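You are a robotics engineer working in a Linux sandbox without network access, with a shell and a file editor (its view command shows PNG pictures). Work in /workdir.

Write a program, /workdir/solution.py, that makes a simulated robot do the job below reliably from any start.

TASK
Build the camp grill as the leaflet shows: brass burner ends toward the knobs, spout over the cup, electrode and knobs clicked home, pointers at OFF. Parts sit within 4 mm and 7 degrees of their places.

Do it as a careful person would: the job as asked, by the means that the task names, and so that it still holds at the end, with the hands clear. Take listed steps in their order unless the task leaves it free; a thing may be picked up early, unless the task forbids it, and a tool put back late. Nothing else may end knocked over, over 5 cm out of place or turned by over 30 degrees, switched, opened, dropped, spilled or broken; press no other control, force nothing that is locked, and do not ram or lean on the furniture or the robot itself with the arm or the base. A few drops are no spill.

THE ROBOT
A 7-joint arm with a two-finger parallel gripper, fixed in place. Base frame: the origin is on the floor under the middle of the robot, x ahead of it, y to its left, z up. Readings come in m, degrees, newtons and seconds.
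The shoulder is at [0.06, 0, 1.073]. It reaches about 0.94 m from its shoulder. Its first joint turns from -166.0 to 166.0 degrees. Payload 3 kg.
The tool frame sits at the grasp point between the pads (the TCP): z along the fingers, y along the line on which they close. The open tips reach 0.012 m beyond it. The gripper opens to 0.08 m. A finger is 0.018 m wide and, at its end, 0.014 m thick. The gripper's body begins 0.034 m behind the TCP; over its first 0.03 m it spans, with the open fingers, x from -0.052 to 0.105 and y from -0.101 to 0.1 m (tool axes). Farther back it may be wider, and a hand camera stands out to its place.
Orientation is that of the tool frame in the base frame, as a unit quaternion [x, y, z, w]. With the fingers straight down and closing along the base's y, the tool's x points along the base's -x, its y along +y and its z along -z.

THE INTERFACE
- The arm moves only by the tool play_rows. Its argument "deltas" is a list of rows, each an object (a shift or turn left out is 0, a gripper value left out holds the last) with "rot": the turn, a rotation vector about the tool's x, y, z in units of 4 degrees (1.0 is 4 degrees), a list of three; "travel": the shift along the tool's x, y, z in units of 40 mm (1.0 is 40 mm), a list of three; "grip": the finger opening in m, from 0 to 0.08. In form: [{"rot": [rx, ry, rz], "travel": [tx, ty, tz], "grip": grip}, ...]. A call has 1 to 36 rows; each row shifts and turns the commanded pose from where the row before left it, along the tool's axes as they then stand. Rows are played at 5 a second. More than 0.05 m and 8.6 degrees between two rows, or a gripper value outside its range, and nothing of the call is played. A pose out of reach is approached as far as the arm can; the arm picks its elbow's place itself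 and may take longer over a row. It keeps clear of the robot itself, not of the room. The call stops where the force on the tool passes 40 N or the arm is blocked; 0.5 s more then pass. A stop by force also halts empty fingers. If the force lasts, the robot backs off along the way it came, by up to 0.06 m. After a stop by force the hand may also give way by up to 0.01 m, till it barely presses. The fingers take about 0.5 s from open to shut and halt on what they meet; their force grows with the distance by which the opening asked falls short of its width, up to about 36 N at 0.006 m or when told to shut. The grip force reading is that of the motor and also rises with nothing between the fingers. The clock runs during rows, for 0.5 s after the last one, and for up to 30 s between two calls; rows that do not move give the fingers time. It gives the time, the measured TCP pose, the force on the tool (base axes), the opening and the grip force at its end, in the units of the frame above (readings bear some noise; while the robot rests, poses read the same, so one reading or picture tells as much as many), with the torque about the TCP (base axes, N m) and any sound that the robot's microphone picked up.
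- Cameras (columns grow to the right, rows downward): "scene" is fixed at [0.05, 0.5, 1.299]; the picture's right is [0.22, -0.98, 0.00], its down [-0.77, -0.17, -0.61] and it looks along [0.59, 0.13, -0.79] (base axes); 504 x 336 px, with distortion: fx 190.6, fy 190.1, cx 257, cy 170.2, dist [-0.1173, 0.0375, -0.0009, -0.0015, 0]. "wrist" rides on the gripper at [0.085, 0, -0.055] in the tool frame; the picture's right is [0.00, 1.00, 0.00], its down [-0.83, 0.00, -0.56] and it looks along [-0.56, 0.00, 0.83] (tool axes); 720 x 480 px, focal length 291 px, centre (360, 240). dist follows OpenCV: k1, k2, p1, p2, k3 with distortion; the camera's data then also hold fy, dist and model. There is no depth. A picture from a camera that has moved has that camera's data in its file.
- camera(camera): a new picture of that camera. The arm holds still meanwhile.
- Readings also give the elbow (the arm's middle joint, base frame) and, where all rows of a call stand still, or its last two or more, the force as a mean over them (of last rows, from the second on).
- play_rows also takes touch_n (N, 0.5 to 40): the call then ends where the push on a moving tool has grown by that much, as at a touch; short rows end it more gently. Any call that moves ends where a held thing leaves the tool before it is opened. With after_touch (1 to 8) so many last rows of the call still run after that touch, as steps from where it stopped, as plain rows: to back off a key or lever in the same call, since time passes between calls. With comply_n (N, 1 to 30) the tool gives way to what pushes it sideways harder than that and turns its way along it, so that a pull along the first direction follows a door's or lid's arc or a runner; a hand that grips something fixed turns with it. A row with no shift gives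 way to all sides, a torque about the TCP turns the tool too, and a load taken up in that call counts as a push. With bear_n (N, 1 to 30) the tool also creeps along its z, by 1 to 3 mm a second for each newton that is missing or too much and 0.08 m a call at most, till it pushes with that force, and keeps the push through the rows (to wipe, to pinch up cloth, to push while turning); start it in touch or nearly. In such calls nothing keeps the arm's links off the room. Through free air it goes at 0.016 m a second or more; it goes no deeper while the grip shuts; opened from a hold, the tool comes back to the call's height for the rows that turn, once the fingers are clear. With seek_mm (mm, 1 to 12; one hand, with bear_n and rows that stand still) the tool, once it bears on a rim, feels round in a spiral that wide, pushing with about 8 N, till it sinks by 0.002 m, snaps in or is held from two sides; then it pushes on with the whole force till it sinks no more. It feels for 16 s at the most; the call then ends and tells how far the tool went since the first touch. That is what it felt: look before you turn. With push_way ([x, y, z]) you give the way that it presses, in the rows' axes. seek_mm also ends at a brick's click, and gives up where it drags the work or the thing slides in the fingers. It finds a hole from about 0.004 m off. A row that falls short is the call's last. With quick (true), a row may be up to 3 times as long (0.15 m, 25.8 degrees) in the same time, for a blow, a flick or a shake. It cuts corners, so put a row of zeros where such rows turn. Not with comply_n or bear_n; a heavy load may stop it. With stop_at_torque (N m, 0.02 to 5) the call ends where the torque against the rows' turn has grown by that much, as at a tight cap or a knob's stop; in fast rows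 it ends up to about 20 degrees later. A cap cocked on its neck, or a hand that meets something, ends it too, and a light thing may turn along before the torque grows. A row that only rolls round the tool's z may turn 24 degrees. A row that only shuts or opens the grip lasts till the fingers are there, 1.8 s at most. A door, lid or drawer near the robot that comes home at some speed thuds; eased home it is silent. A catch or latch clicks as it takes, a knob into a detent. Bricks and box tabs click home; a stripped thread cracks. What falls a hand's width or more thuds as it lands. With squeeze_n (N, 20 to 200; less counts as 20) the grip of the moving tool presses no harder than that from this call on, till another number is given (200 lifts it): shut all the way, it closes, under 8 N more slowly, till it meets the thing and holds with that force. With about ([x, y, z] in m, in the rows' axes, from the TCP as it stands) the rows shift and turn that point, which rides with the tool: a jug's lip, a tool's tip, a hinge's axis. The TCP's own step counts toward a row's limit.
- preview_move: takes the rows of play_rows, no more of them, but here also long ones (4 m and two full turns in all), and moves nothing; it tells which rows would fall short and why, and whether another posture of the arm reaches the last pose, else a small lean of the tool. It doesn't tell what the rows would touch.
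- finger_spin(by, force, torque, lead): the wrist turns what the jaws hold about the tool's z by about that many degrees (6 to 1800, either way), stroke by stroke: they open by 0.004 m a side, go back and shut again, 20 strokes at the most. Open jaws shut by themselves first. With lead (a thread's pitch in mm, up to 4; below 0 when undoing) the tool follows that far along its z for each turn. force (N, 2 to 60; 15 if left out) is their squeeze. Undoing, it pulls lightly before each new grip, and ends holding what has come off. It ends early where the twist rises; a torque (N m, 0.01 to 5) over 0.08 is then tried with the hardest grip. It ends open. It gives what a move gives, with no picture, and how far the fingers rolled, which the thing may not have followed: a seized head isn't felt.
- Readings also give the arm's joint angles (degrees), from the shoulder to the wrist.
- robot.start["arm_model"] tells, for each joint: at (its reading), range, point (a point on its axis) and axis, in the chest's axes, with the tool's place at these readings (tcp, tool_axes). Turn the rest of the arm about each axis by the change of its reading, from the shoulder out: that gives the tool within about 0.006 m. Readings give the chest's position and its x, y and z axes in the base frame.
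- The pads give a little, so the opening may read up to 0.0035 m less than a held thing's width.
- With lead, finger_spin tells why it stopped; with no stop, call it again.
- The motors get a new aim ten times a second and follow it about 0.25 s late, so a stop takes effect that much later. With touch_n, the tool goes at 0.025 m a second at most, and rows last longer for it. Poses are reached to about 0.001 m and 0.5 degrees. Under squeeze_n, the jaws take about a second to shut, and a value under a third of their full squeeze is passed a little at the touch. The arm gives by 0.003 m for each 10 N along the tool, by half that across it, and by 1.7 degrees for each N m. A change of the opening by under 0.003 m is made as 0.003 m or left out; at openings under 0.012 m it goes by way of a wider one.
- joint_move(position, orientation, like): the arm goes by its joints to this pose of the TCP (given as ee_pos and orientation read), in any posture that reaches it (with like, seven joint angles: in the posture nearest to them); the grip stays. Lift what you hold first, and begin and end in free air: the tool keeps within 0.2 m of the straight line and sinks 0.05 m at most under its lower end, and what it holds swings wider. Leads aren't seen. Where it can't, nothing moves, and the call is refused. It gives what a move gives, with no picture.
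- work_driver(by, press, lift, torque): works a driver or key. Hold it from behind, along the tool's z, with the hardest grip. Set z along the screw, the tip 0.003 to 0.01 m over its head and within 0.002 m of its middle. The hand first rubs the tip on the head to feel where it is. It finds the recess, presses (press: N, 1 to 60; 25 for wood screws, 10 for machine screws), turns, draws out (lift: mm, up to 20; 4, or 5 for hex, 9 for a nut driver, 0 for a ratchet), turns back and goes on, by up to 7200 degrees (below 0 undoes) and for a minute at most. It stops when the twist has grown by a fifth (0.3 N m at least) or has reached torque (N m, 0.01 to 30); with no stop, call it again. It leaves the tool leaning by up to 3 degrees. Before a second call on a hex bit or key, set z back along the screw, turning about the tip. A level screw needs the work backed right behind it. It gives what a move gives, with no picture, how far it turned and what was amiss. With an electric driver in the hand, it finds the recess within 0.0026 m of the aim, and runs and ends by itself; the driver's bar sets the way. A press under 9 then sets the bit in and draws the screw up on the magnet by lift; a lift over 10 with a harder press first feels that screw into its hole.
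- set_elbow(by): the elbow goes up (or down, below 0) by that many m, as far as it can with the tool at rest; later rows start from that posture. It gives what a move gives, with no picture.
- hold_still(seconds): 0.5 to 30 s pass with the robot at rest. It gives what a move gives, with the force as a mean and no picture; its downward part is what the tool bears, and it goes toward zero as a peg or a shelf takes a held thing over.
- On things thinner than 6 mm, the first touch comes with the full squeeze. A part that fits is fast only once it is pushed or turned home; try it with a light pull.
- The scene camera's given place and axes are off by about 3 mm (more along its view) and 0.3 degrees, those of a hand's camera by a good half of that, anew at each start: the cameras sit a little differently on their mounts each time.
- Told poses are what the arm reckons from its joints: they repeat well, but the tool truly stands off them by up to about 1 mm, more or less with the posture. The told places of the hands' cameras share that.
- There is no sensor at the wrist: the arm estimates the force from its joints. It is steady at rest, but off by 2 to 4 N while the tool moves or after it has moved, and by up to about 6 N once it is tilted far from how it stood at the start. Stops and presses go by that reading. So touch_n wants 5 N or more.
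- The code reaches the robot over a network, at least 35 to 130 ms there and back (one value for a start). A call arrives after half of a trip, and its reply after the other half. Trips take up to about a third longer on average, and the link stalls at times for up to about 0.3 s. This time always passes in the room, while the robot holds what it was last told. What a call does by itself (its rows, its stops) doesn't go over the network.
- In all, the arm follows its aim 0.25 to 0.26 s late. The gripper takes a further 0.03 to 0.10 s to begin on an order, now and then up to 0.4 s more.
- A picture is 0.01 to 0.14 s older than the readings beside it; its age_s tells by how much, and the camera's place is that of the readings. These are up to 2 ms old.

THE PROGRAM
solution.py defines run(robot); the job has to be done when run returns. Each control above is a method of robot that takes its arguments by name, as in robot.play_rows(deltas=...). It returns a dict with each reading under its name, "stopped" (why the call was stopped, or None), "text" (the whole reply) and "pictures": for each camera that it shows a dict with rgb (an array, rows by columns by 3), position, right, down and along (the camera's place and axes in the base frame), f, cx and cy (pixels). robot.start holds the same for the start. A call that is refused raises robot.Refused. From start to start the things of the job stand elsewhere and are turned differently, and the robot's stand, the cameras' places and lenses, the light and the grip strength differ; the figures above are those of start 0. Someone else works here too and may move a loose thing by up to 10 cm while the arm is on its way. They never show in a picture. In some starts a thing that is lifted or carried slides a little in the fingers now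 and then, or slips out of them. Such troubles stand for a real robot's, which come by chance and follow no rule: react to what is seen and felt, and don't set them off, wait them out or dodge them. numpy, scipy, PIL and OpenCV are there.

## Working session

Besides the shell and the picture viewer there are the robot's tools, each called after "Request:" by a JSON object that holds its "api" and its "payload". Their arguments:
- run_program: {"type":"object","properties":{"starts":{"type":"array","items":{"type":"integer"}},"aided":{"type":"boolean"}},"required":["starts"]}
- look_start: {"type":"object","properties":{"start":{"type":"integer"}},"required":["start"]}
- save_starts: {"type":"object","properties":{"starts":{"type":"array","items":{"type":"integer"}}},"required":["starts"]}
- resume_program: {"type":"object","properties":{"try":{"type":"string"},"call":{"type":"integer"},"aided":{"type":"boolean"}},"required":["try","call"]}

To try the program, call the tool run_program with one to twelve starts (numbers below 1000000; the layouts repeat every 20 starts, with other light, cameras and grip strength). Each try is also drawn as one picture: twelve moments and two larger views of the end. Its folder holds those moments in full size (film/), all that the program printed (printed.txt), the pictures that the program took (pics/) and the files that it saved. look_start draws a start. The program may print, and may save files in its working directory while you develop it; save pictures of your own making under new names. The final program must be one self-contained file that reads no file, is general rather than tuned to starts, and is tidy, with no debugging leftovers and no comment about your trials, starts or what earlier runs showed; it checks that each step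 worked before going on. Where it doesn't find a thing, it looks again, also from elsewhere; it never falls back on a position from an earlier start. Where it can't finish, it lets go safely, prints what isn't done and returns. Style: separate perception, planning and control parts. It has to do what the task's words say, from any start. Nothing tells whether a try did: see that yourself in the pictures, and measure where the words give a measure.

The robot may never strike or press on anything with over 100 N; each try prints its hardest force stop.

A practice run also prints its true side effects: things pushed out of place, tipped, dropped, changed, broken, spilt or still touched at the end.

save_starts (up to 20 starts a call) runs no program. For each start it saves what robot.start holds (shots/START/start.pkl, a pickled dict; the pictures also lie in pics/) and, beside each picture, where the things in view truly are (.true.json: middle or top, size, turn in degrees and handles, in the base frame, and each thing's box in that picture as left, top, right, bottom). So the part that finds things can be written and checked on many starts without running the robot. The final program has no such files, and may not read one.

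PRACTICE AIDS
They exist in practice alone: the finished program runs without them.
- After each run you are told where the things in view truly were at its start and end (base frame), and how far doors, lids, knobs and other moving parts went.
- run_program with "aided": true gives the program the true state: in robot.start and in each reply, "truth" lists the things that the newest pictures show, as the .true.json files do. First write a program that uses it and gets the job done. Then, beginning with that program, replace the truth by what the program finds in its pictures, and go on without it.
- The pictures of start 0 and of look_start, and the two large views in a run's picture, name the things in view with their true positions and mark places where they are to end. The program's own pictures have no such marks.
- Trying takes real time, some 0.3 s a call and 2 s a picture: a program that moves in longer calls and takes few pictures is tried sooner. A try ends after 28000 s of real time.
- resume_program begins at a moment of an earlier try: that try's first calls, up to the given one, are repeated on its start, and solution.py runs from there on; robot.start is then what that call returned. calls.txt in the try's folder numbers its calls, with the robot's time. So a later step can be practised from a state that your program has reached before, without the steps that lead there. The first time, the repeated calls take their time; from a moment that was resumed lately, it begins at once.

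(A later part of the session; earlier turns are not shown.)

```bash
cd /workdir; cat dev/lib.py dev/tools.py dev/base.py; cat shots/0/pics/000_scene.true.json 2>/dev/null | head -c 5000; ls shots/0 shots/0/pics
```

```text
import glob,pickle,json,sys,time
def _load(g,upto='99'):
    for f in sorted(glob.glob('/workdir/src/*.py')):
        if f.split('/')[-1][:2]<=upto: exec(compile(open(f).read(),f,'exec'),g)
_load(globals())
def grid(ims,cols,out):
    h=max(i.shape[0] for i in ims); w=max(i.shape[1] for i in ims)
    ims=[np.pad(i,((0,h-i.shape[0]+3),(0,w-i.shape[1]+3),(0,0))) for i in ims]
    while len(ims)%cols: ims.append(ims[0]*0)
    cv2.imwrite(out,np.vstack([np.hstack(ims[i:i+cols]) for i in range(0,len(ims),cols)]))
np.set_printoptions(precision=2,suppress=True,linewidth=170)
from lib import *
def told_tool(d):
    cam=frame(Rotation.from_matrix(np.array([d['right'],d['down'],d['along']]).T).as_matrix(),np.array(d['position'])*1e3)
    return cam@inverse(NOMINAL_MOUNT)
def load_views(path,mount=None):
    L=pickle.load(open(path,'rb'))
    mount=NOMINAL_MOUNT.copy() if mount is None else mount
    off=np.mean([told_tool(d)[:3,3]-d['p']*1e3 for d in L],0)
    V=[View(d,shift(*-off)@told_tool(d),d['w']*1e3,mount) for d in L]
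    for v,d in zip(V,L): v.truth=d.get('truth'); v.tag=d.get('tag')
    return V
def draw(view,items,sc=2,crop=None,flip=True,gam=.75,others=()):
    im=np.clip(view.rgb*view.gain,0,255)[...,::-1]
    im=cv2.resize((255*(im/255.)**gam).astype(np.uint8),None,fx=sc,fy=sc,interpolation=cv2.INTER_CUBIC)
    allp=[]
    for shape,pose in items:
        pts,pix,n,_=visible_edges(view,shape,pose,others)
        if not len(pts): continue
        off,st=nearest_edges(view,pix,n,2.5); allp.append(pix)
        for p,o,s in zip(pix,off,st):
            col=(0,255,0) if abs(o)<1 and s>3 else (0,0,255)
            cv2.circle(im,tuple(np.round(((p+.5)*sc-.5)*16).astype(int)),16,col,-1,cv2.LINE_AA,4)
    if crop is not None and allp:
        c=np.vstack(allp); c=((c.min(0)+c.max(0))/2*sc).astype(int)
        im=np.pad(im,((crop,crop),(crop,crop),(0,0)))[c[1]+crop//2:c[1]+crop//2+crop,c[0]+crop//2:c[0]+crop//2+crop]
    return np.ascontiguousarray(im[::-1,::-1] if flip else im)
def joint_cal(V,shape,pose,reaches,slack=(20,20,1,.05,.05,5),vs=(.4,.4,.4,.05,.05,.05)):
    """mount + pose + per view slack"""
    base=[getattr(v,'told',v.tool) for v in V]; mount=V[0].mount; anchor=pose
    for v,b in zip(V,base): v.told=b
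    n=12+6*len(V)
    for reach in reaches:
        M=[];O=[];W=[]
        for i,v in enumerate(V):
            a,b,o,w=edge_equations(v,shape,pose,reach)
            m=np.zeros((len(o),n)); m[:,:6]=a; m[:,6:12]=b; m[:,12+6*i:18+6*i]=b
            M.append(m);O.append(o);W.append(w)
        S=np.diag(1/np.r_[slack,3,3,3,.4,.4,.4,np.tile(vs,len(V))])
        home=np.r_[to_twist(inverse(pose)@anchor),to_twist(inverse(mount)@NOMINAL_MOUNT),np.concatenate([to_twist(inverse(v.camera)@v.told@mount) for v in V])]
        st=robust_solve(np.vstack(M),np.concatenate(O),np.concatenate(W),S,S@home,.5*reach)
        pose=pose@from_twist(st[:6]); cams=[v.camera@from_twist(st[6:12])@from_twist(st[12+6*i:18+6*i]) for i,v in enumerate(V)]
        mount[:]=mount@from_twist(st[6:12])
        for v,c in zip(V,cams): v.tool=c@inverse(mount)
    return pose
def triang(V,shape,pose,reach=3,others=(),ids=None):
    """per edge offsets"""
    rows={}
    for v in V:
        pts,pix,n,idx=visible_edges(v,shape,pose,others)
        if not len(pts): continue
        a,_,o,w=edge_equations(v,shape,pose,reach,others)
        for k,i in enumerate(idx):
            if i<len(shape.points): rows.setdefault(shape.edge_ids[i],[]).append((i,a[k,:3],o[k],w[k]))
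    for e in sorted(rows):
        if ids is not None and e not in ids: continue
        I,A,o,w=map(np.array,zip(*rows[e])); P=shape.points[shape.edge_ids==e]; T=shape.tangents[shape.edge_ids==e]
        circ=np.ptp(T,axis=0).max()>.5; c=P.mean(0)
        if circ: A=np.c_[A,(A*unit(shape.points[I]-c)).sum(1)]
        S=np.eye(A.shape[1])*.5
        st=robust_solve(A,o,w,S,np.zeros(len(S)),reach*.5); st=robust_solve(A,o-A@st,w,S,np.zeros(len(S)),.7)+st
        inl=((abs(o-A@st)<.7)*w).sum()/len(o)
        print(f'{e:3d}','circ' if circ else 'line',c,('r=%.2f'%np.linalg.norm(P[0]-c) if circ else 'xyz'[abs(T[0]).argmax()]),'->',c+st[:3],('r=%.2f'%(np.linalg.norm(P[0]-c)+st[3]) if circ else ''),f'n={len(o)} inl={inl:.2f}')
def rect(v,pose,plane,h,ra,rb,res=.1,step=5,gam=.75,label=''):
    a=np.arange(ra[0],ra[1],res); b=np.arange(rb[1],rb[0],-res)
    A,B=np.meshgrid(a,b); H=np.full_like(A,h)
    P=np.stack({'z':(A,B,H),'y':(A,H,B),'x':(H,A,B)}[plane],-1)
    vs=v if isinstance(v,list) else [v]
    st=[]
    for w in vs:
        px=w.project(apply(pose,P))
        if len(vs)>1 and not w.shows(apply(pose,P[::20,::20].reshape(-1,3))).all(): continue
        st.append(cv2.remap(np.clip(w.rgb*w.gain,0,255)[...,::-1].astype('f4'),px.astype('f4'),None,cv2.INTER_CUBIC))
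    im=(255*(np.clip(np.median(st,0),0,255)/255.)**gam).astype(np.uint8).copy(); ov=im.copy()
    for g in np.arange(np.ceil(ra[0]/step)*step,ra[1],step):
        x=int(round((g-ra[0])/res)); cv2.line(ov,(x,0),(x,im.shape[0]),(0,255,0),1)
    for g in np.arange(np.ceil(rb[0]/step)*step,rb[1],step):
        y=int(round((rb[1]-g)/res)); cv2.line(ov,(0,y),(im.shape[1],y),(0,255,0),1)
    im=cv2.addWeighted(im,.7,ov,.3,0)
    k=1 if step/res>35 else 2
    for g in np.arange(np.ceil(ra[0]/step/k)*step*k,ra[1],step*k): cv2.putText(im,f'{g:g}',(int((g-ra[0])/res)-8,12),0,.42,(0,255,255),1)
    for g in np.arange(np.ceil(rb[0]/step/k)*step*k,rb[1],step*k): cv2.putText(im,f'{g:g}',(0,int((rb[1]-g)/res)+4),0,.42,(0,255,255),1)
    cv2.putText(im,f'{label} {plane}={h}',(40,im.shape[0]-8),0,.5,(255,255,0),1)
    return im
def best(V,pose,pt,direction,k=0):
    """view that sees pt best from the given local direction"""
    w=apply(pose,pt); sc=[]
    for v in V:
        d=v.camera[:3,3]-w; ok=v.shows(w+np.array([[0,0,0],[8,8,0],[-8,-8,0],[8,-8,0],[-8,8,0.]])).all()
        sc.append(ok*max(0,unit(d)@pose[:3,:3]@unit(direction))**4/np.linalg.norm(d))
    return V[np.argsort(sc)[::-1][k]]
def get16():
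    V=load_views('runs/004_start16/log.pkl'); S=firebox_shape()
    V[0].mount[:]=V[0].mount@from_twist([.24,-1.79,-1.73,0,0,0])
    pose=joint_cal(V[:30],S,planar(334.7,368.8,740,-45.64),(5,4,3,3,2,2,2))
    return V,S,pose
import numpy as np, cv2, pickle, json, time
from scipy.spatial.transform import Rotation as Rot
CAM_P=np.array([0.085,0,-0.055])
CAM_R=np.array([[0,1,0],[-0.827,0,-0.5623],[-0.5623,0,0.827]]).T
def unit(v):
    v=np.asarray(v,float); return v/np.linalg.norm(v)
def rz(d): return Rot.from_euler('z',d,degrees=True).as_matrix()
def ry(d): return Rot.from_euler('y',d,degrees=True).as_matrix()
def rx(d): return Rot.from_euler('x',d,degrees=True).as_matrix()
DOWN=np.diag([-1.,1,-1])
def down(yaw,pitch=0): return rz(yaw)@DOWN@ry(pitch)
class Arm:
    def __init__(s,robot):
        s.r=robot; s.take(robot.start); s.n=0
    def take(s,rep):
        s.rep=rep
        s.p=np.array(rep['ee_pos']); s.R=Rot.from_quat(rep['orientation']).as_matrix()
        return rep
    def rows(s,way,step=0.04,turn=7.5,grip=None):
        p,R=s.p,s.R; out=[]
        for q,Q in way:
            q=np.asarray(q,float)
            rv=Rot.from_matrix(R.T@Q).as_rotvec()
            n=int(max(1,np.ceil(np.linalg.norm(q-p)/step),np.ceil(np.degrees(np.linalg.norm(rv))/turn)))
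            d=(q-p)/n; dR=Rot.from_rotvec(rv/n).as_matrix()
            for i in range(n):
                row={'rot':list(np.degrees(rv)/n/4),'travel':list(R.T@d/0.04)}
                if grip is not None: row['grip']=grip
                out.append(row); R=R@dR
            p,R=q,Q
        return out
    def go(s,way,step=0.04,turn=7.5,grip=None,**kw):
        rows=s.rows(way,step,turn,grip)
        for i in range(0,len(rows),36):
            rep=s.take(s.r.play_rows(deltas=rows[i:i+36],**kw))
            if rep['stopped']: print('STOP',rep['stopped']); break
        q,Q=way[-1]
        print('go err',np.round((s.p-q)*1e3,1),np.round(np.degrees(Rot.from_matrix(s.R@Q.T).as_rotvec()),2),'q',rep['joint angles'],'F',rep['contact_force'],'w',rep['gripper_width'],'t',rep['time'])
        return rep
    def to(s,p,R=None,**kw): return s.go([(p,s.R if R is None else R)],**kw)
    def pic(s,cam='wrist'):
        return s.r.camera(camera=cam)
def view(target,dist,yaw,elev):
    """tool pose so that camera looks at target, heading yaw, elev degrees below the horizontal"""
    R=down(yaw,-(55.79-elev))
    al=R@CAM_R[:,2]
    c=np.asarray(target)-dist*al
    return c-R@CAM_P,R
class Rig(Arm):
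    """keeps an unwrapped yaw and logs pictures"""
    def __init__(s,robot):
        super().__init__(robot); s.log=[]
        s.sync()
    def sync(s):
        j=s.rep['joint angles']; g=j[0]+j[2]-j[6]
        y=np.degrees(np.arctan2(-s.R[0,1],s.R[1,1]))
        s.yaw=y+360*round((g-y)/360); s.pitch=0
        Q=down(s.yaw).T@s.R; s.pitch=np.degrees(np.arctan2(Q[0,2],Q[2,2]))
    def fly(s,p,yaw,pitch=0,zs=None,**kw):
        p=np.asarray(p,float); way=[]
        a=s.p.copy(); b=p.copy()
        if zs is not None:
            a[2]=max(a[2],zs); b[2]=max(b[2],zs); way.append((a,s.R))
        n=int(abs(yaw-s.yaw)//45)+1
        for i in range(1,n+1):
            t=i/n; way.append((a+(b-a)*t,down(s.yaw+(yaw-s.yaw)*t,s.pitch+(pitch-s.pitch)*t)))
        if zs is not None: way.append((p,down(yaw,pitch)))
        rep=s.go(way,**kw); s.yaw=yaw; s.pitch=pitch
        return rep
    def snap(s,tag='',cam='wrist'):
        s.take(s.r.hold_still(seconds=0.5))
        rep=s.pic(cam); d=dict(rep['pictures'][cam]); d.update(tag=tag,p=s.p,R=s.R,truth=rep.get('truth'),w=s.rep['gripper_width'],q=s.rep['joint angles'])
        s.log.append(d); return d
    def look(s,target,dist,yaw,elev,tag='',zs=None,zmin=0.845):
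        while True:
            p,R=view(target,dist,yaw,elev)
            c=p+R@CAM_P
            if min(p[2]-0.015,c[2]-0.03)>zmin: break
            dist+=0.005
        s.fly(p,yaw,-(55.79-elev),zs=zs); return s.snap(tag)
    def save(s): pickle.dump(s.log,open('log.pkl','wb'))
def find(truth,name): return [t for t in truth if t['name']==name]
{"time_s": 0.0, "things": [{"name": "camp grill firebox", "centre": [0.476, 0.411, 0.781], "size": [0.326, 0.248, 0.082], "yaw": -140.0, "tilt": 0, "foot_top_z": [0.74, 0.822], "box": [270, 126, 368, 222]}, {"name": "burner tube", "centre": [0.621, 0.098, 0.752], "size": [0.2, 0.02, 0.016], "yaw": -45.0, "tilt": 0, "foot_top_z": [0.744, 0.76], "box": [371, 149, 403, 174]}, {"name": "flame shield", "centre": [0.7, 0.177, 0.753], "size": [0.231, 0.04, 0.019], "yaw": -45.0, "tilt": 0, "foot_top_z": [0.744, 0.763], "box": [343, 130, 385, 158]}, {"name": "burner tube", "centre": [0.657, 0.134, 0.752], "size": [0.2, 0.02, 0.016], "yaw": -45.0, "tilt": 0, "foot_top_z": [0.744, 0.76], "box": [360, 141, 393, 164]}, {"name": "flame shield", "centre": [0.75, 0.226, 0.753], "size": [0.231, 0.04, 0.019], "yaw": -45.0, "tilt": 0, "foot_top_z": [0.744, 0.763], "box": [331, 121, 373, 148]}, {"name": "long wind guard", "centre": [0.359, 0.747, 0.778], "size": [0.19, 0.003, 0.068], "yaw": -45.0, "tilt": 0, "foot_top_z": [0.744, 0.812], "box": [177, 164, 232, 199]}, {"name": "short wind guard", "centre": [0.8, 0.305, 0.778], "size": [0.13, 0.003, 0.068], "yaw": -45.0, "tilt": 0, "foot_top_z": [0.744, 0.812], "box": [324, 108, 348, 129]}, {"name": "short wind guard", "centre": [0.803, 0.251, 0.778], "size": [0.13, 0.003, 0.068], "yaw": -45.0, "tilt": 0, "foot_top_z": [0.744, 0.812], "box": [336, 110, 360, 131]}, {"name": "small grease cup", "centre":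 [0.224, 0.49, 0.762], "size": [0.056, 0.04, 0.036], "yaw": -45.0, "tilt": 0, "foot_top_z": [0.744, 0.78], "box": [263, 226, 287, 251]}, {"name": "small cooking plate", "centre": [0.266, 0.655, 0.759], "size": [0.236, 0.192, 0.03], "yaw": -45.0, "tilt": 0, "foot_top_z": [0.744, 0.774], "box": [175, 174, 270, 259]}, {"name": "camp grill knob", "centre": [0.092, 0.622, 0.758], "size": [0.034, 0.033, 0.028], "yaw": -45.0, "tilt": 0, "foot_top_z": [0.744, 0.772], "box": [208, 269, 222, 285]}, {"name": "camp grill knob", "centre": [0.137, 0.577, 0.758], "size": [0.034, 0.033, 0.028], "yaw": -45.0, "tilt": 0, "foot_top_z": [0.744, 0.772], "box": [230, 257, 243, 271]}, {"name": "white spark electrode", "centre": [0.16, 0.538, 0.75], "size": [0.013, 0.013, 0.044], "yaw": 22.0, "tilt": 90, "foot_top_z": [0.744, 0.757], "box": [245, 255, 261, 262]}]}shots/0:
pics
start.pkl

shots/0/pics:
000_scene.json
000_scene.png
000_scene.true.json
000_wrist.json
000_wrist.png
000_wrist.true.json
```

View /workdir/start0/pics/000_scene.png

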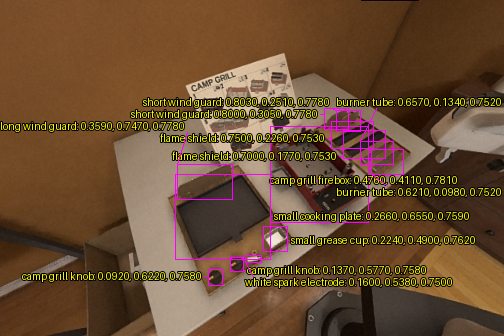

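View /workdir/start0/pics/000_wrist.png

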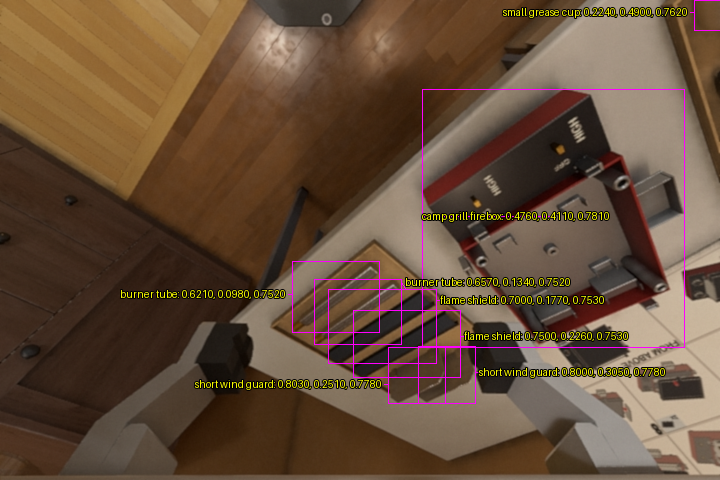

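```bash
cd /workdir; cat dev/lm.py dev/mm.py dev/e2.py dev/e3.py; ls runs/*/; python3 dev/lm.py runs/004_start16/log.pkl tmp/a.png 4 0.6 - 0 3 8 14 30 34 38 42 46 50 54 58
```

```text
import sys,cv2,numpy as np,pickle
# lm.py log out cols scale crop(x0,y0,x1,y1|-) idx...
L=pickle.load(open(sys.argv[1],'rb')); out,cols,sc=sys.argv[2],int(sys.argv[3]),float(sys.argv[4])
crop=None if sys.argv[5]=='-' else list(map(int,sys.argv[5].split(',')))
idx=[]
for a in sys.argv[6:]:
    idx+= list(range(int(a.split(':')[0]),int(a.split(':')[1]))) if ':' in a else [int(a)]
ims=[]
for i in idx:
    if i>=len(L): break
    im=L[i]['rgb'][...,::-1]
    if im.shape[:2]!=(480,720): im=cv2.resize(im,(720,480))
    if crop: im=im[crop[1]:crop[3],crop[0]:crop[2]]
    im=(255*(im/255.)**0.75).astype(np.uint8)[::-1,::-1]
    im=cv2.resize(im,None,fx=sc,fy=sc,interpolation=cv2.INTER_CUBIC if sc>1 else cv2.INTER_AREA).copy()
    cv2.putText(im,f"{i} {L[i].get('tag','')}",(5,20),0,.6,(0,255,255),2)
    ims.append(im)
while len(ims)%cols: ims.append(ims[0]*0)
cv2.imwrite(out,np.vstack([np.hstack(ims[i:i+cols]) for i in range(0,len(ims),cols)]))
import sys,cv2,numpy as np
# mm.py out cols scale rot files...
out,cols,sc,rot=sys.argv[1],int(sys.argv[2]),float(sys.argv[3]),int(sys.argv[4])
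ims=[]
for f in sys.argv[5:]:
    im=cv2.imread(f)
    if im.shape[:2]!=(480,720): im=cv2.resize(im,(720,480))
    if rot: im=im[::-1,::-1]
    im=cv2.resize(im,None,fx=sc,fy=sc,interpolation=cv2.INTER_CUBIC if sc>1 else cv2.INTER_AREA).copy()
    cv2.putText(im,f.split('/')[-1][:-4],(5,20),0,.6,(0,255,255),2)
    ims.append(im)
while len(ims)%cols: ims.append(ims[0]*0)
cv2.imwrite(out,np.vstack([np.hstack(ims[i:i+cols]) for i in range(0,len(ims),cols)]))
def run(robot):
    a=Rig(robot)
    T=robot.start['truth']
    fb=find(T,'camp grill firebox')[0]
    R=rz(fb['yaw']); O=np.array(fb['centre'])+R@[-0.03,0.017,0]; O[2]=0.74
    W=lambda x,y,z: O+R@[x,y,z]
    y0=fb['yaw']+90
    for yaw in (y0-90,y0,y0+90,y0+180):
        a.look(W(0.02,0,.04),.26,yaw,80,'all',zs=0.93)
        a.look(W(0.02,0,.04),.24,yaw,56,'all')
        for x,y in ((-.1,-.06),(-.1,.06),(0,0),(.12,.06),(.12,-.06)):
            a.look(W(x,y,.05),.14,yaw,70,f'c{x},{y}',zmin=0.83)
        if abs(yaw-y0)<1:
            a.look(W(0,-.11,.02),.15,yaw,70,'cup')
            a.look(W(0,-.11,.02),.15,yaw,45,'cup')
    a.fly(W(0,0,.25),y0+90)
    for name,d in (('white spark electrode',.125),('camp grill knob',.135),('small grease cup',.14),('small cooking plate',.22),('long wind guard',.2)):
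        c=np.array(find(T,name)[0]['centre'])
        zm=0.82 if name=='long wind guard' else 0.785
        for yaw,el in ((135,70),(45,85),(45,45),(-10,60)):
            a.look(c,d,yaw,el,name,zs=0.87,zmin=zm)
    for name,d in (('burner tube',.16),('flame shield',.18),('short wind guard',.17)):
        c=np.array(find(T,name)[0]['centre'])
        zm=0.82
        for yaw,el in ((-45,45),(45,85),(45,45),(135,50)):
            a.look(c,d,yaw,el,name,zs=0.9,zmin=zm)
    a.save()
def run(robot):
    a=Rig(robot)
    sc=robot.start['pictures']['scene']; c=np.array(sc['position']); al=np.array(sc['along']); print(c,al)
    h=unit([al[0],al[1],0]); P=c+0.25*h+[0,0,-0.20]; print(P)
    az=np.degrees(np.arctan2(h[1],h[0]))
    for yaw in (az+90,az+180,az+270):
        a.fly(P,yaw); a.snap('hand','scene')
    a.fly(P+[0,0,.03],az+180,-45); a.snap('hand','scene')
    a.fly([.45,.3,.95],45)
    for p,y,like in (([.45,.3,.95],45,[30,0,0,120,0,60,-15]),([.1,.5,.9],135,[80,0,0,120,0,60,-55]),([.6,.0,.9],-45,[0,0,0,120,0,60,45]),([.45,.3,.88],200,[30,0,0,120,0,60,-170]),([.45,.3,.88],-45,[30,0,0,120,0,60,75])):
        try:
            rep=robot.joint_move(position=p,orientation=list(Rot.from_matrix(down(y)).as_quat()),like=like); a.take(rep); print(rep['time'],rep['ee_pos'],rep['joint angles'],rep['stopped'])
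        except robot.Refused as e: print('refused',e)
    def show(t):
        d=a.snap(); print(t,a.rep['time'],a.rep['ee_pos'],np.round(d['position']-d['R']@CAM_P,4),np.round(d['right'],4),a.rep['contact_force'],a.rep['ft_torque'])
    show('0')
    for k in range(2):
        robot.play_rows(deltas=[{}]); show('zero')
    for k in range(4):
        robot.play_rows(deltas=[{'travel':[.3/40,0,0]}]); show('x+.3')
    for k in range(2):
        robot.play_rows(deltas=[{'travel':[0,1/40,0]}]); show('y+1')
    for k in range(2):
        robot.play_rows(deltas=[{'travel':[0,0,1/40]},{},{}]); show('z+1')
    for k in range(2):
        robot.play_rows(deltas=[{'rot':[0,0,.3/4]}]); show('rz.3')
    for g in (0.04,0.02,0.012,0.0):
        rep=robot.play_rows(deltas=[{'grip':g}]); print(g,rep['gripper_width'],rep['grip_force'],rep['time']); a.snap(f'g{g}')
    a.save()
    print(robot.preview_move(deltas=[{'travel':[-20,0,0]}]))
runs/002_start1/:
pics

runs/003_start2/:
calls.txt
film
film.png
pics
printed.txt
solution.py

runs/004_start16/:
calls.txt
film
film.png
log.pkl
pics
printed.txt
solution.py

runs/005_start7/:
film
film.png
pics
printed.txt
solution.py

runs/006_start8/:
film
film.png
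pics
printed.txt
solution.py

runs/008_start8/:
calls.txt
film
film.png
log.pkl
pics
printed.txt
solution.py
```

View /workdir/tmp/a.png

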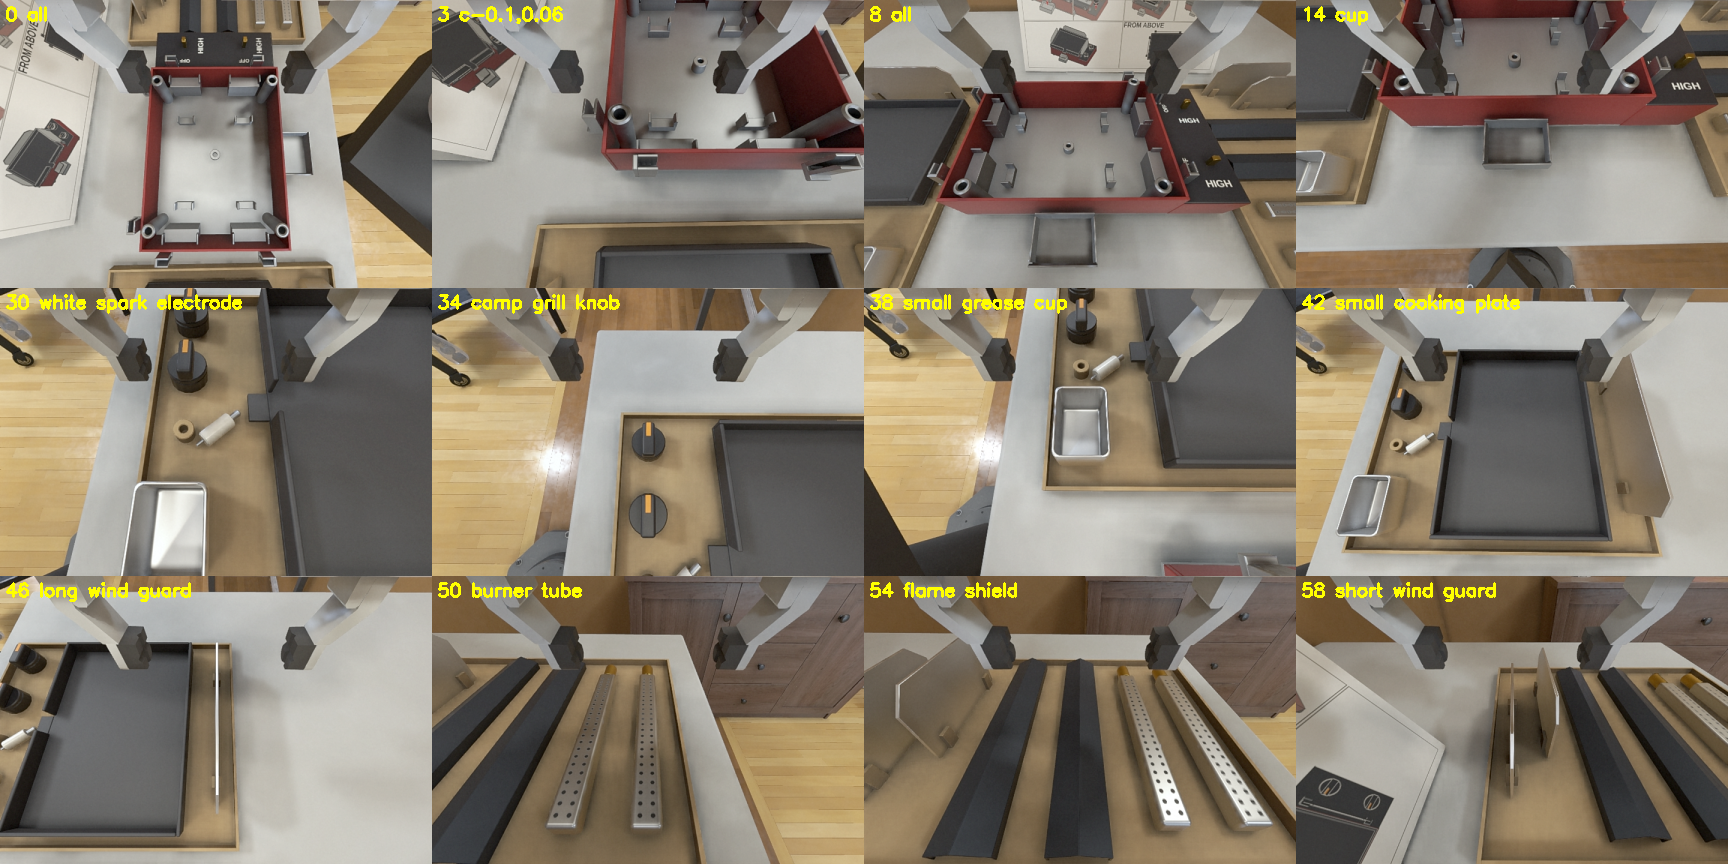

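```bash
cd /workdir; python3 dev/mm.py tmp/b.png 4 0.66 0 $(for i in 1 2 3 4 5 6 7 8 9 10 11 12; do echo shots/$i/pics/000_wrist.png; done); python3 - <<'E'
import pickle
s=pickle.load(open('shots/0/start.pkl','rb'))
for k,v in s.items():
    if k=='pictures': print({c:{kk:(vv if kk!='rgb' else vv.shape) for kk,vv in d.items()} for c,d in v.items()})
    else: print(k,v)
E
```

```text
stopped None
text time: 0.0
ee_pos: [0.3531, 0.1454, 1.0418]
orientation: [0.0, 1.0, 0.0, 0.0]
contact_force: [0.0, 0.0, 0.0]
ft_torque: [0.0, 0.0, 0.0]
gripper_width: 0.0799
grip_force: 0.0
joint angles: [25.5, -38.9, 0.9, 159.1, 0.6, 59.8, 25.9]
elbow: [-0.0618, -0.0571, 1.3709]
chest position: [0.0002, -0.0001, 1.073]
chest axes: [[1.0, 0.0, 0.0], [0.0, 1.0, 0.0], [0.0, 0.0, 1.0]]
time 0.0
ee_pos [0.3531, 0.1454, 1.0418]
orientation [0.0, 1.0, 0.0, 0.0]
contact_force [0.0, 0.0, 0.0]
ft_torque [0.0, 0.0, 0.0]
gripper_width 0.0799
grip_force 0.0
joint angles [25.5, -38.9, 0.9, 159.1, 0.6, 59.8, 25.9]
elbow [-0.0618, -0.0571, 1.3709]
chest position [0.0002, -0.0001, 1.073]
chest axes [[1.0, 0.0, 0.0], [0.0, 1.0, 0.0], [0.0, 0.0, 1.0]]
{'scene': {'position': array([0.05 , 0.5  , 1.299]), 'right': array([ 0.2172, -0.9761,  0.    ]), 'down': array([-0.7749, -0.1724, -0.608 ]), 'along': array([ 0.5935,  0.1321, -0.7939]), 'f': 190.6, 'cx': 257.0, 'cy': 170.2, 'fy': 190.1, 'dist': array([-0.1173,  0.0375, -0.0009, -0.0015,  0.    ]), 'model': 'radial', 'age_s': 0.057, 'rgb': (336, 504, 3)}, 'wrist': {'position': array([0.2676, 0.1467, 1.097 ]), 'right': array([-0.e+00,  1.e+00, -2.e-04]), 'down': array([8.270e-01, 1.000e-04, 5.623e-01]), 'along': array([ 5.623e-01, -1.000e-04, -8.270e-01]), 'f': 291.2, 'cx': 360.0, 'cy': 240.0, 'age_s': 0.024, 'rgb': (480, 720, 3)}}
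arm_model {'at': [25.52, -38.9, 0.85, 159.12, 0.64, 59.8, 25.87], 'range': [[-164.0, 164.0], [-99.0, 99.0], [-164.0, 164.0], [6.0, 174.0], [-164.0, 164.0], [-33.0, 179.0], [-209.0, 119.0]], 'point': [[0.06, 0.0, 0.0], [0.06, 0.0, 0.0], [-0.1191, -0.0855, 0.2459], [-0.0617, -0.0567, 0.2977], [0.2739, 0.107, 0.1757], [0.2739, 0.107, 0.1757], [0.353, 0.1454, 0.0686]], 'axis': [[0.0, 0.0, 1.0], [-0.4308, 0.9025, 0.0], [-0.5667, -0.2705, 0.7783], [-0.4412, 0.8974, -0.0093], [0.7775, 0.377, -0.5034], [-0.4362, 0.8999, 0.0003], [-0.0006, 0.0, -1.0]], 'slides': [False, False, False, False, False, False, False], 'tcp': [0.3529, 0.1454, -0.0314], 'tool_axes': [[-1.0, 0.0002, 0.0006], [0.0002, 1.0, 0.0], [-0.0006, 0.0, -1.0]]}
```

View /workdir/tmp/b.png

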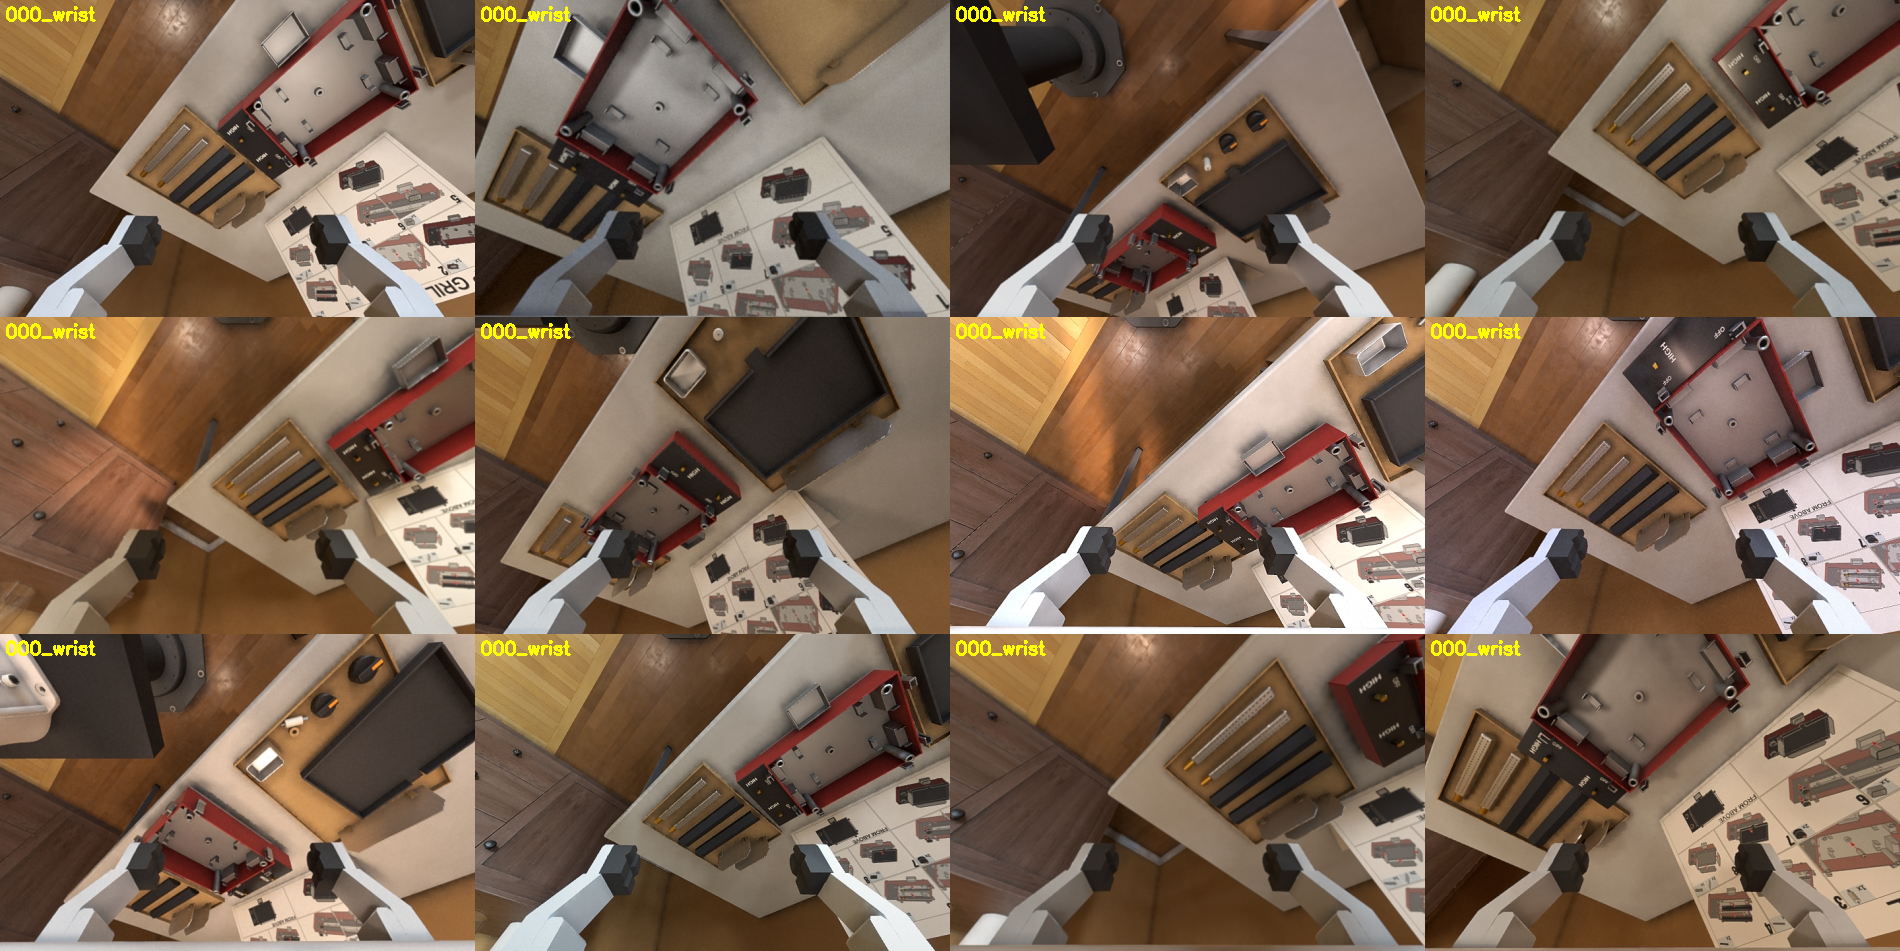

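```bash
cd /workdir; cat tmp/tab.py; python3 - <<'E'
import json,glob,pickle,numpy as np
for n in range(20):
    T={}
    L=[]
    for c in ('scene','wrist'):
        for t in json.load(open(f'shots/{n}/pics/000_{c}.true.json'))['things']:
            k=(t['name'],tuple(t['centre']))
            if k not in T: T[k]=t
    s=pickle.load(open(f'shots/{n}/start.pkl','rb'))
    out=[]
    for (name,c),t in sorted(T.items()):
        u,v=(c[0]-c[1])/2**.5*1e3,(c[0]+c[1])/2**.5*1e3
        nm={'burner tube':'B','flame shield':'S','camp grill firebox':'FB','camp grill knob':'K','long wind guard':'LG','short wind guard':'SG','small cooking plate':'P','small grease cup':'C','white spark electrode':'E'}.get(name,name)
        out.append(f"{nm}({u:.0f},{v:.0f},{t['yaw']+45:.0f}{',T%d'%t['tilt'] if t['tilt'] else ''})")
    print(n,np.round(s['ee_pos'],2),' '.join(out))
E
```

```text
import json,numpy as np
c=np.sqrt(.5)
for s in (2,22,42,4,24,44,7,27,47,9,29,49,17,37,57):
    T={}
    for cam in('scene','wrist'):
        for th in json.load(open(f'shots/{s}/pics/000_{cam}.true.json'))['things']:
            T[(th['name'],tuple(th['centre']))]=th
    o=[]
    for (n,p),th in T.items():
        u=(p[0]-p[1])*c; v=(p[0]+p[1])*c
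        nm=''.join(w[0] for w in n.split()[-2:])
        if n in('burner tube','flame shield','short wind guard') and any(x.startswith(nm) for x in o): 
            o.append(f"{nm}({u*1e3:.0f},{v*1e3:.0f})") if s<2 or th['yaw']!=-45 else None
            continue
        o.append(f"{nm}({u*1e3:.0f},{v*1e3:.0f},{p[2]*1e3:.0f};{th['yaw']:.0f}{'/%d'%th['tilt'] if th['tilt'] else ''})")
    print(s,' '.join(o))
0 [0.35 0.15 1.04] B(370,508,0) B(370,559,0) FB(46,627,-95) K(-375,505,0) K(-311,505,0) S(370,620,0) S(371,690,0) LG(-274,782,0) SG(350,781,0) SG(390,745,0) P(-275,651,0) C(-188,505,0) E(-267,494,67,T90)
1 [0.42 0.24 1.09] burner tray(370,590,0) B(370,457,0) B(371,509,0) FB(54,575,-2) K(-375,455,0) K(-322,470,6) S(371,570,0) S(370,640,0) LG(-275,732,0) SG(350,732,0) SG(390,695,0) P(-274,601,0) C(-188,455,0) E(-264,472,-100,T90)
2 [0.34 0.42 1.01] B(371,358,0) B(371,409,0) FB(47,467,2) K(-375,353,1) K(-312,354,1) camp grill leaflet(74,813,-5) camp grill plate tray(-279,489,1) S(370,470,0) S(370,540,0) LG(-280,631,1) SG(350,631,0) SG(390,595,0) P(-397,486,-1,T1) C(-189,356,1) E(-246,337,-102,T90)
3 [0.01 0.53 1.02] B(320,508,0) B(320,559,0) FB(5,640,184) K(-425,506,0) K(-361,505,0) camp grill plate tray(-325,640,0) S(320,620,0) S(320,689,0) LG(-325,782,0) SG(300,782,0) SG(340,745,0) P(-325,651,0) C(-238,505,0) E(-305,505,0)
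4 [0.5  0.08 1.11] burner tray(370,540,0) B(370,408,0) B(370,459,0) FB(46,523,0) K(-363,416,17) K(-311,404,0) S(370,520,0) S(370,590,0) LG(-275,682,0) SG(350,682,0) SG(390,645,0) P(-357,562,178,T1) C(-173,472,65) E(-272,409,-11,T90)
5 [ 0.39 -0.02  1.11] B(370,408,0) B(370,459,0) FB(50,545,0) K(-375,405,0) K(-311,404,0) S(370,520,0) S(370,590,0) LG(-275,682,0) SG(350,682,0) SG(390,645,0) P(-275,551,0) C(-188,404,0) E(-261,426,115,T90)
6 [0.27 0.46 1.04] B(420,458,0) B(420,509,0) FB(110,606,179) K(-325,455,0) K(-261,455,0) camp grill plate tray(-225,590,0) S(420,570,0) S(421,640,0) LG(-225,733,0) SG(400,732,0) SG(441,695,0) P(-225,601,0) C(-138,455,0) E(-206,455,0)
7 [0.37 0.15 1.04] B(470,508,0) B(470,559,0) FB(153,634,-1) K(-276,514,127) K(-217,515,93) S(470,620,0) S(470,690,0) LG(-175,782,0) SG(450,782,0) SG(490,745,0) P(-175,651,0) C(-88,505,0) E(-172,520,-77,T90)
8 [0.4  0.14 1.07] burner tray(420,489,0) B(420,358,0) B(420,409,0) FB(96,471,-95) K(-325,355,0) K(-252,368,182) S(420,470,0) S(420,540,0) LG(-225,632,0) SG(400,632,0) SG(441,595,0) P(-225,501,0) C(-138,356,0) E(-206,355,0)
9 [0.1  0.37 1.01] B(370,408,0) B(370,459,0) FB(57,496,92) K(-369,403,1) K(-305,404,1) camp grill plate tray(-272,540,1) S(370,520,0) S(370,590,0) LG(-275,682,1) SG(350,682,0) SG(390,645,0) P(-344,549,191,T1) C(-182,407,1) E(-260,395,60,T90)
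10 [0.39 0.12 1.11] B(420,458,0) B(420,509,0) FB(96,576,-3) K(-340,463,126) K(-261,455,0) S(420,570,0) S(420,641,0) LG(-225,733,0) SG(400,732,0) SG(441,695,0) P(-225,601,0) C(-138,455,0) E(-220,439,-112,T90)
11 [ 0.53 -0.11  1.05] burner tray(420,489,0) B(420,358,0) B(420,409,0) FB(91,482,0) K(-325,355,0) K(-262,355,0) S(420,470,0) S(420,540,0) LG(-225,632,0) SG(400,632,0) SG(440,595,0) P(-225,501,0) C(-139,355,0) E(-222,371,11,T90)
12 [0.35 0.44 1.04] B(270,358,0) B(270,409,0) FB(-42,486,0) K(-475,355,0) K(-400,370,173) camp grill leaflet(-111,800,4) camp grill plate tray(-375,490,0) S(270,470,0) S(270,540,0) LG(-375,632,0) SG(250,632,0) SG(290,595,0) P(-375,501,0) C(-288,355,0) E(-356,355,0)
13 [0.4  0.38 1.11] B(320,408,0) B(320,459,0) FB(46,517,-89) K(-425,405,0) K(-361,405,0) camp grill leaflet(119,850,-7) S(320,520,0) S(320,590,0) LG(-325,682,0) SG(300,682,0) SG(340,646,0) P(-325,551,0) C(-238,405,0)
14 [0.2  0.32 1.01] B(269,408,0) B(269,459,0) FB(-46,499,4) K(-476,408,0) K(-412,407,0) camp grill plate tray(-375,542,0) S(270,520,0) S(270,590,0) LG(-374,684,0) SG(250,682,0) SG(290,645,0) P(-375,553,0) C(-289,407,0) E(-370,425,73,T90)
15 [0.24 0.44 1.01] B(304,488,0) B(320,559,0) FB(4,617,1) K(-425,506,0) K(-361,505,0) camp grill plate tray(-325,640,0) S(320,620,0) S(320,690,0) LG(-325,782,0) SG(300,782,0) SG(340,745,0) P(-325,651,0) C(-238,505,0) E(-290,530,103,T90)
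16 [0.51 0.21 1.03] burner tray(320,490,0) B(320,358,0) B(320,409,0) FB(2,479,-1) K(-425,356,0) K(-361,355,0) camp grill leaflet(85,808,-2) S(320,470,0) S(320,540,0) LG(-325,632,0) SG(300,632,0) SG(340,595,0) P(-325,501,0) C(-238,355,0) E(-308,382,40,T90)
17 [0.38 0.4  1.02] burner tray(320,490,0) B(320,358,0) B(320,409,0) FB(-8,486,0) K(-438,363,145) K(-350,368,21) camp grill leaflet(18,799,2) camp grill plate tray(-325,490,0) S(320,470,0) S(320,540,0) LG(-325,632,0) SG(300,632,0) SG(340,595,0) P(-325,501,0) C(-238,355,0) E(-305,355,0)
18 [0.51 0.06 1.1 ] burner tray(420,540,0) B(419,408,0) B(420,460,0) FB(128,513,-97) K(-325,405,0) K(-261,405,0) S(420,520,0) S(420,590,0) LG(-225,682,0) SG(400,682,0) SG(440,645,0) P(-225,552,0) C(-138,405,0)
19 [0.42 0.27 1.04] burner tray(270,489,0) B(270,358,0) B(270,409,0) FB(-49,489,-1) K(-475,355,0) K(-411,356,0) camp grill leaflet(-35,817,5) S(270,470,0) S(270,540,0) LG(-375,632,0) SG(250,632,0) SG(290,595,0) P(-375,501,0) C(-288,355,0) E(-352,378,137,T90)
```

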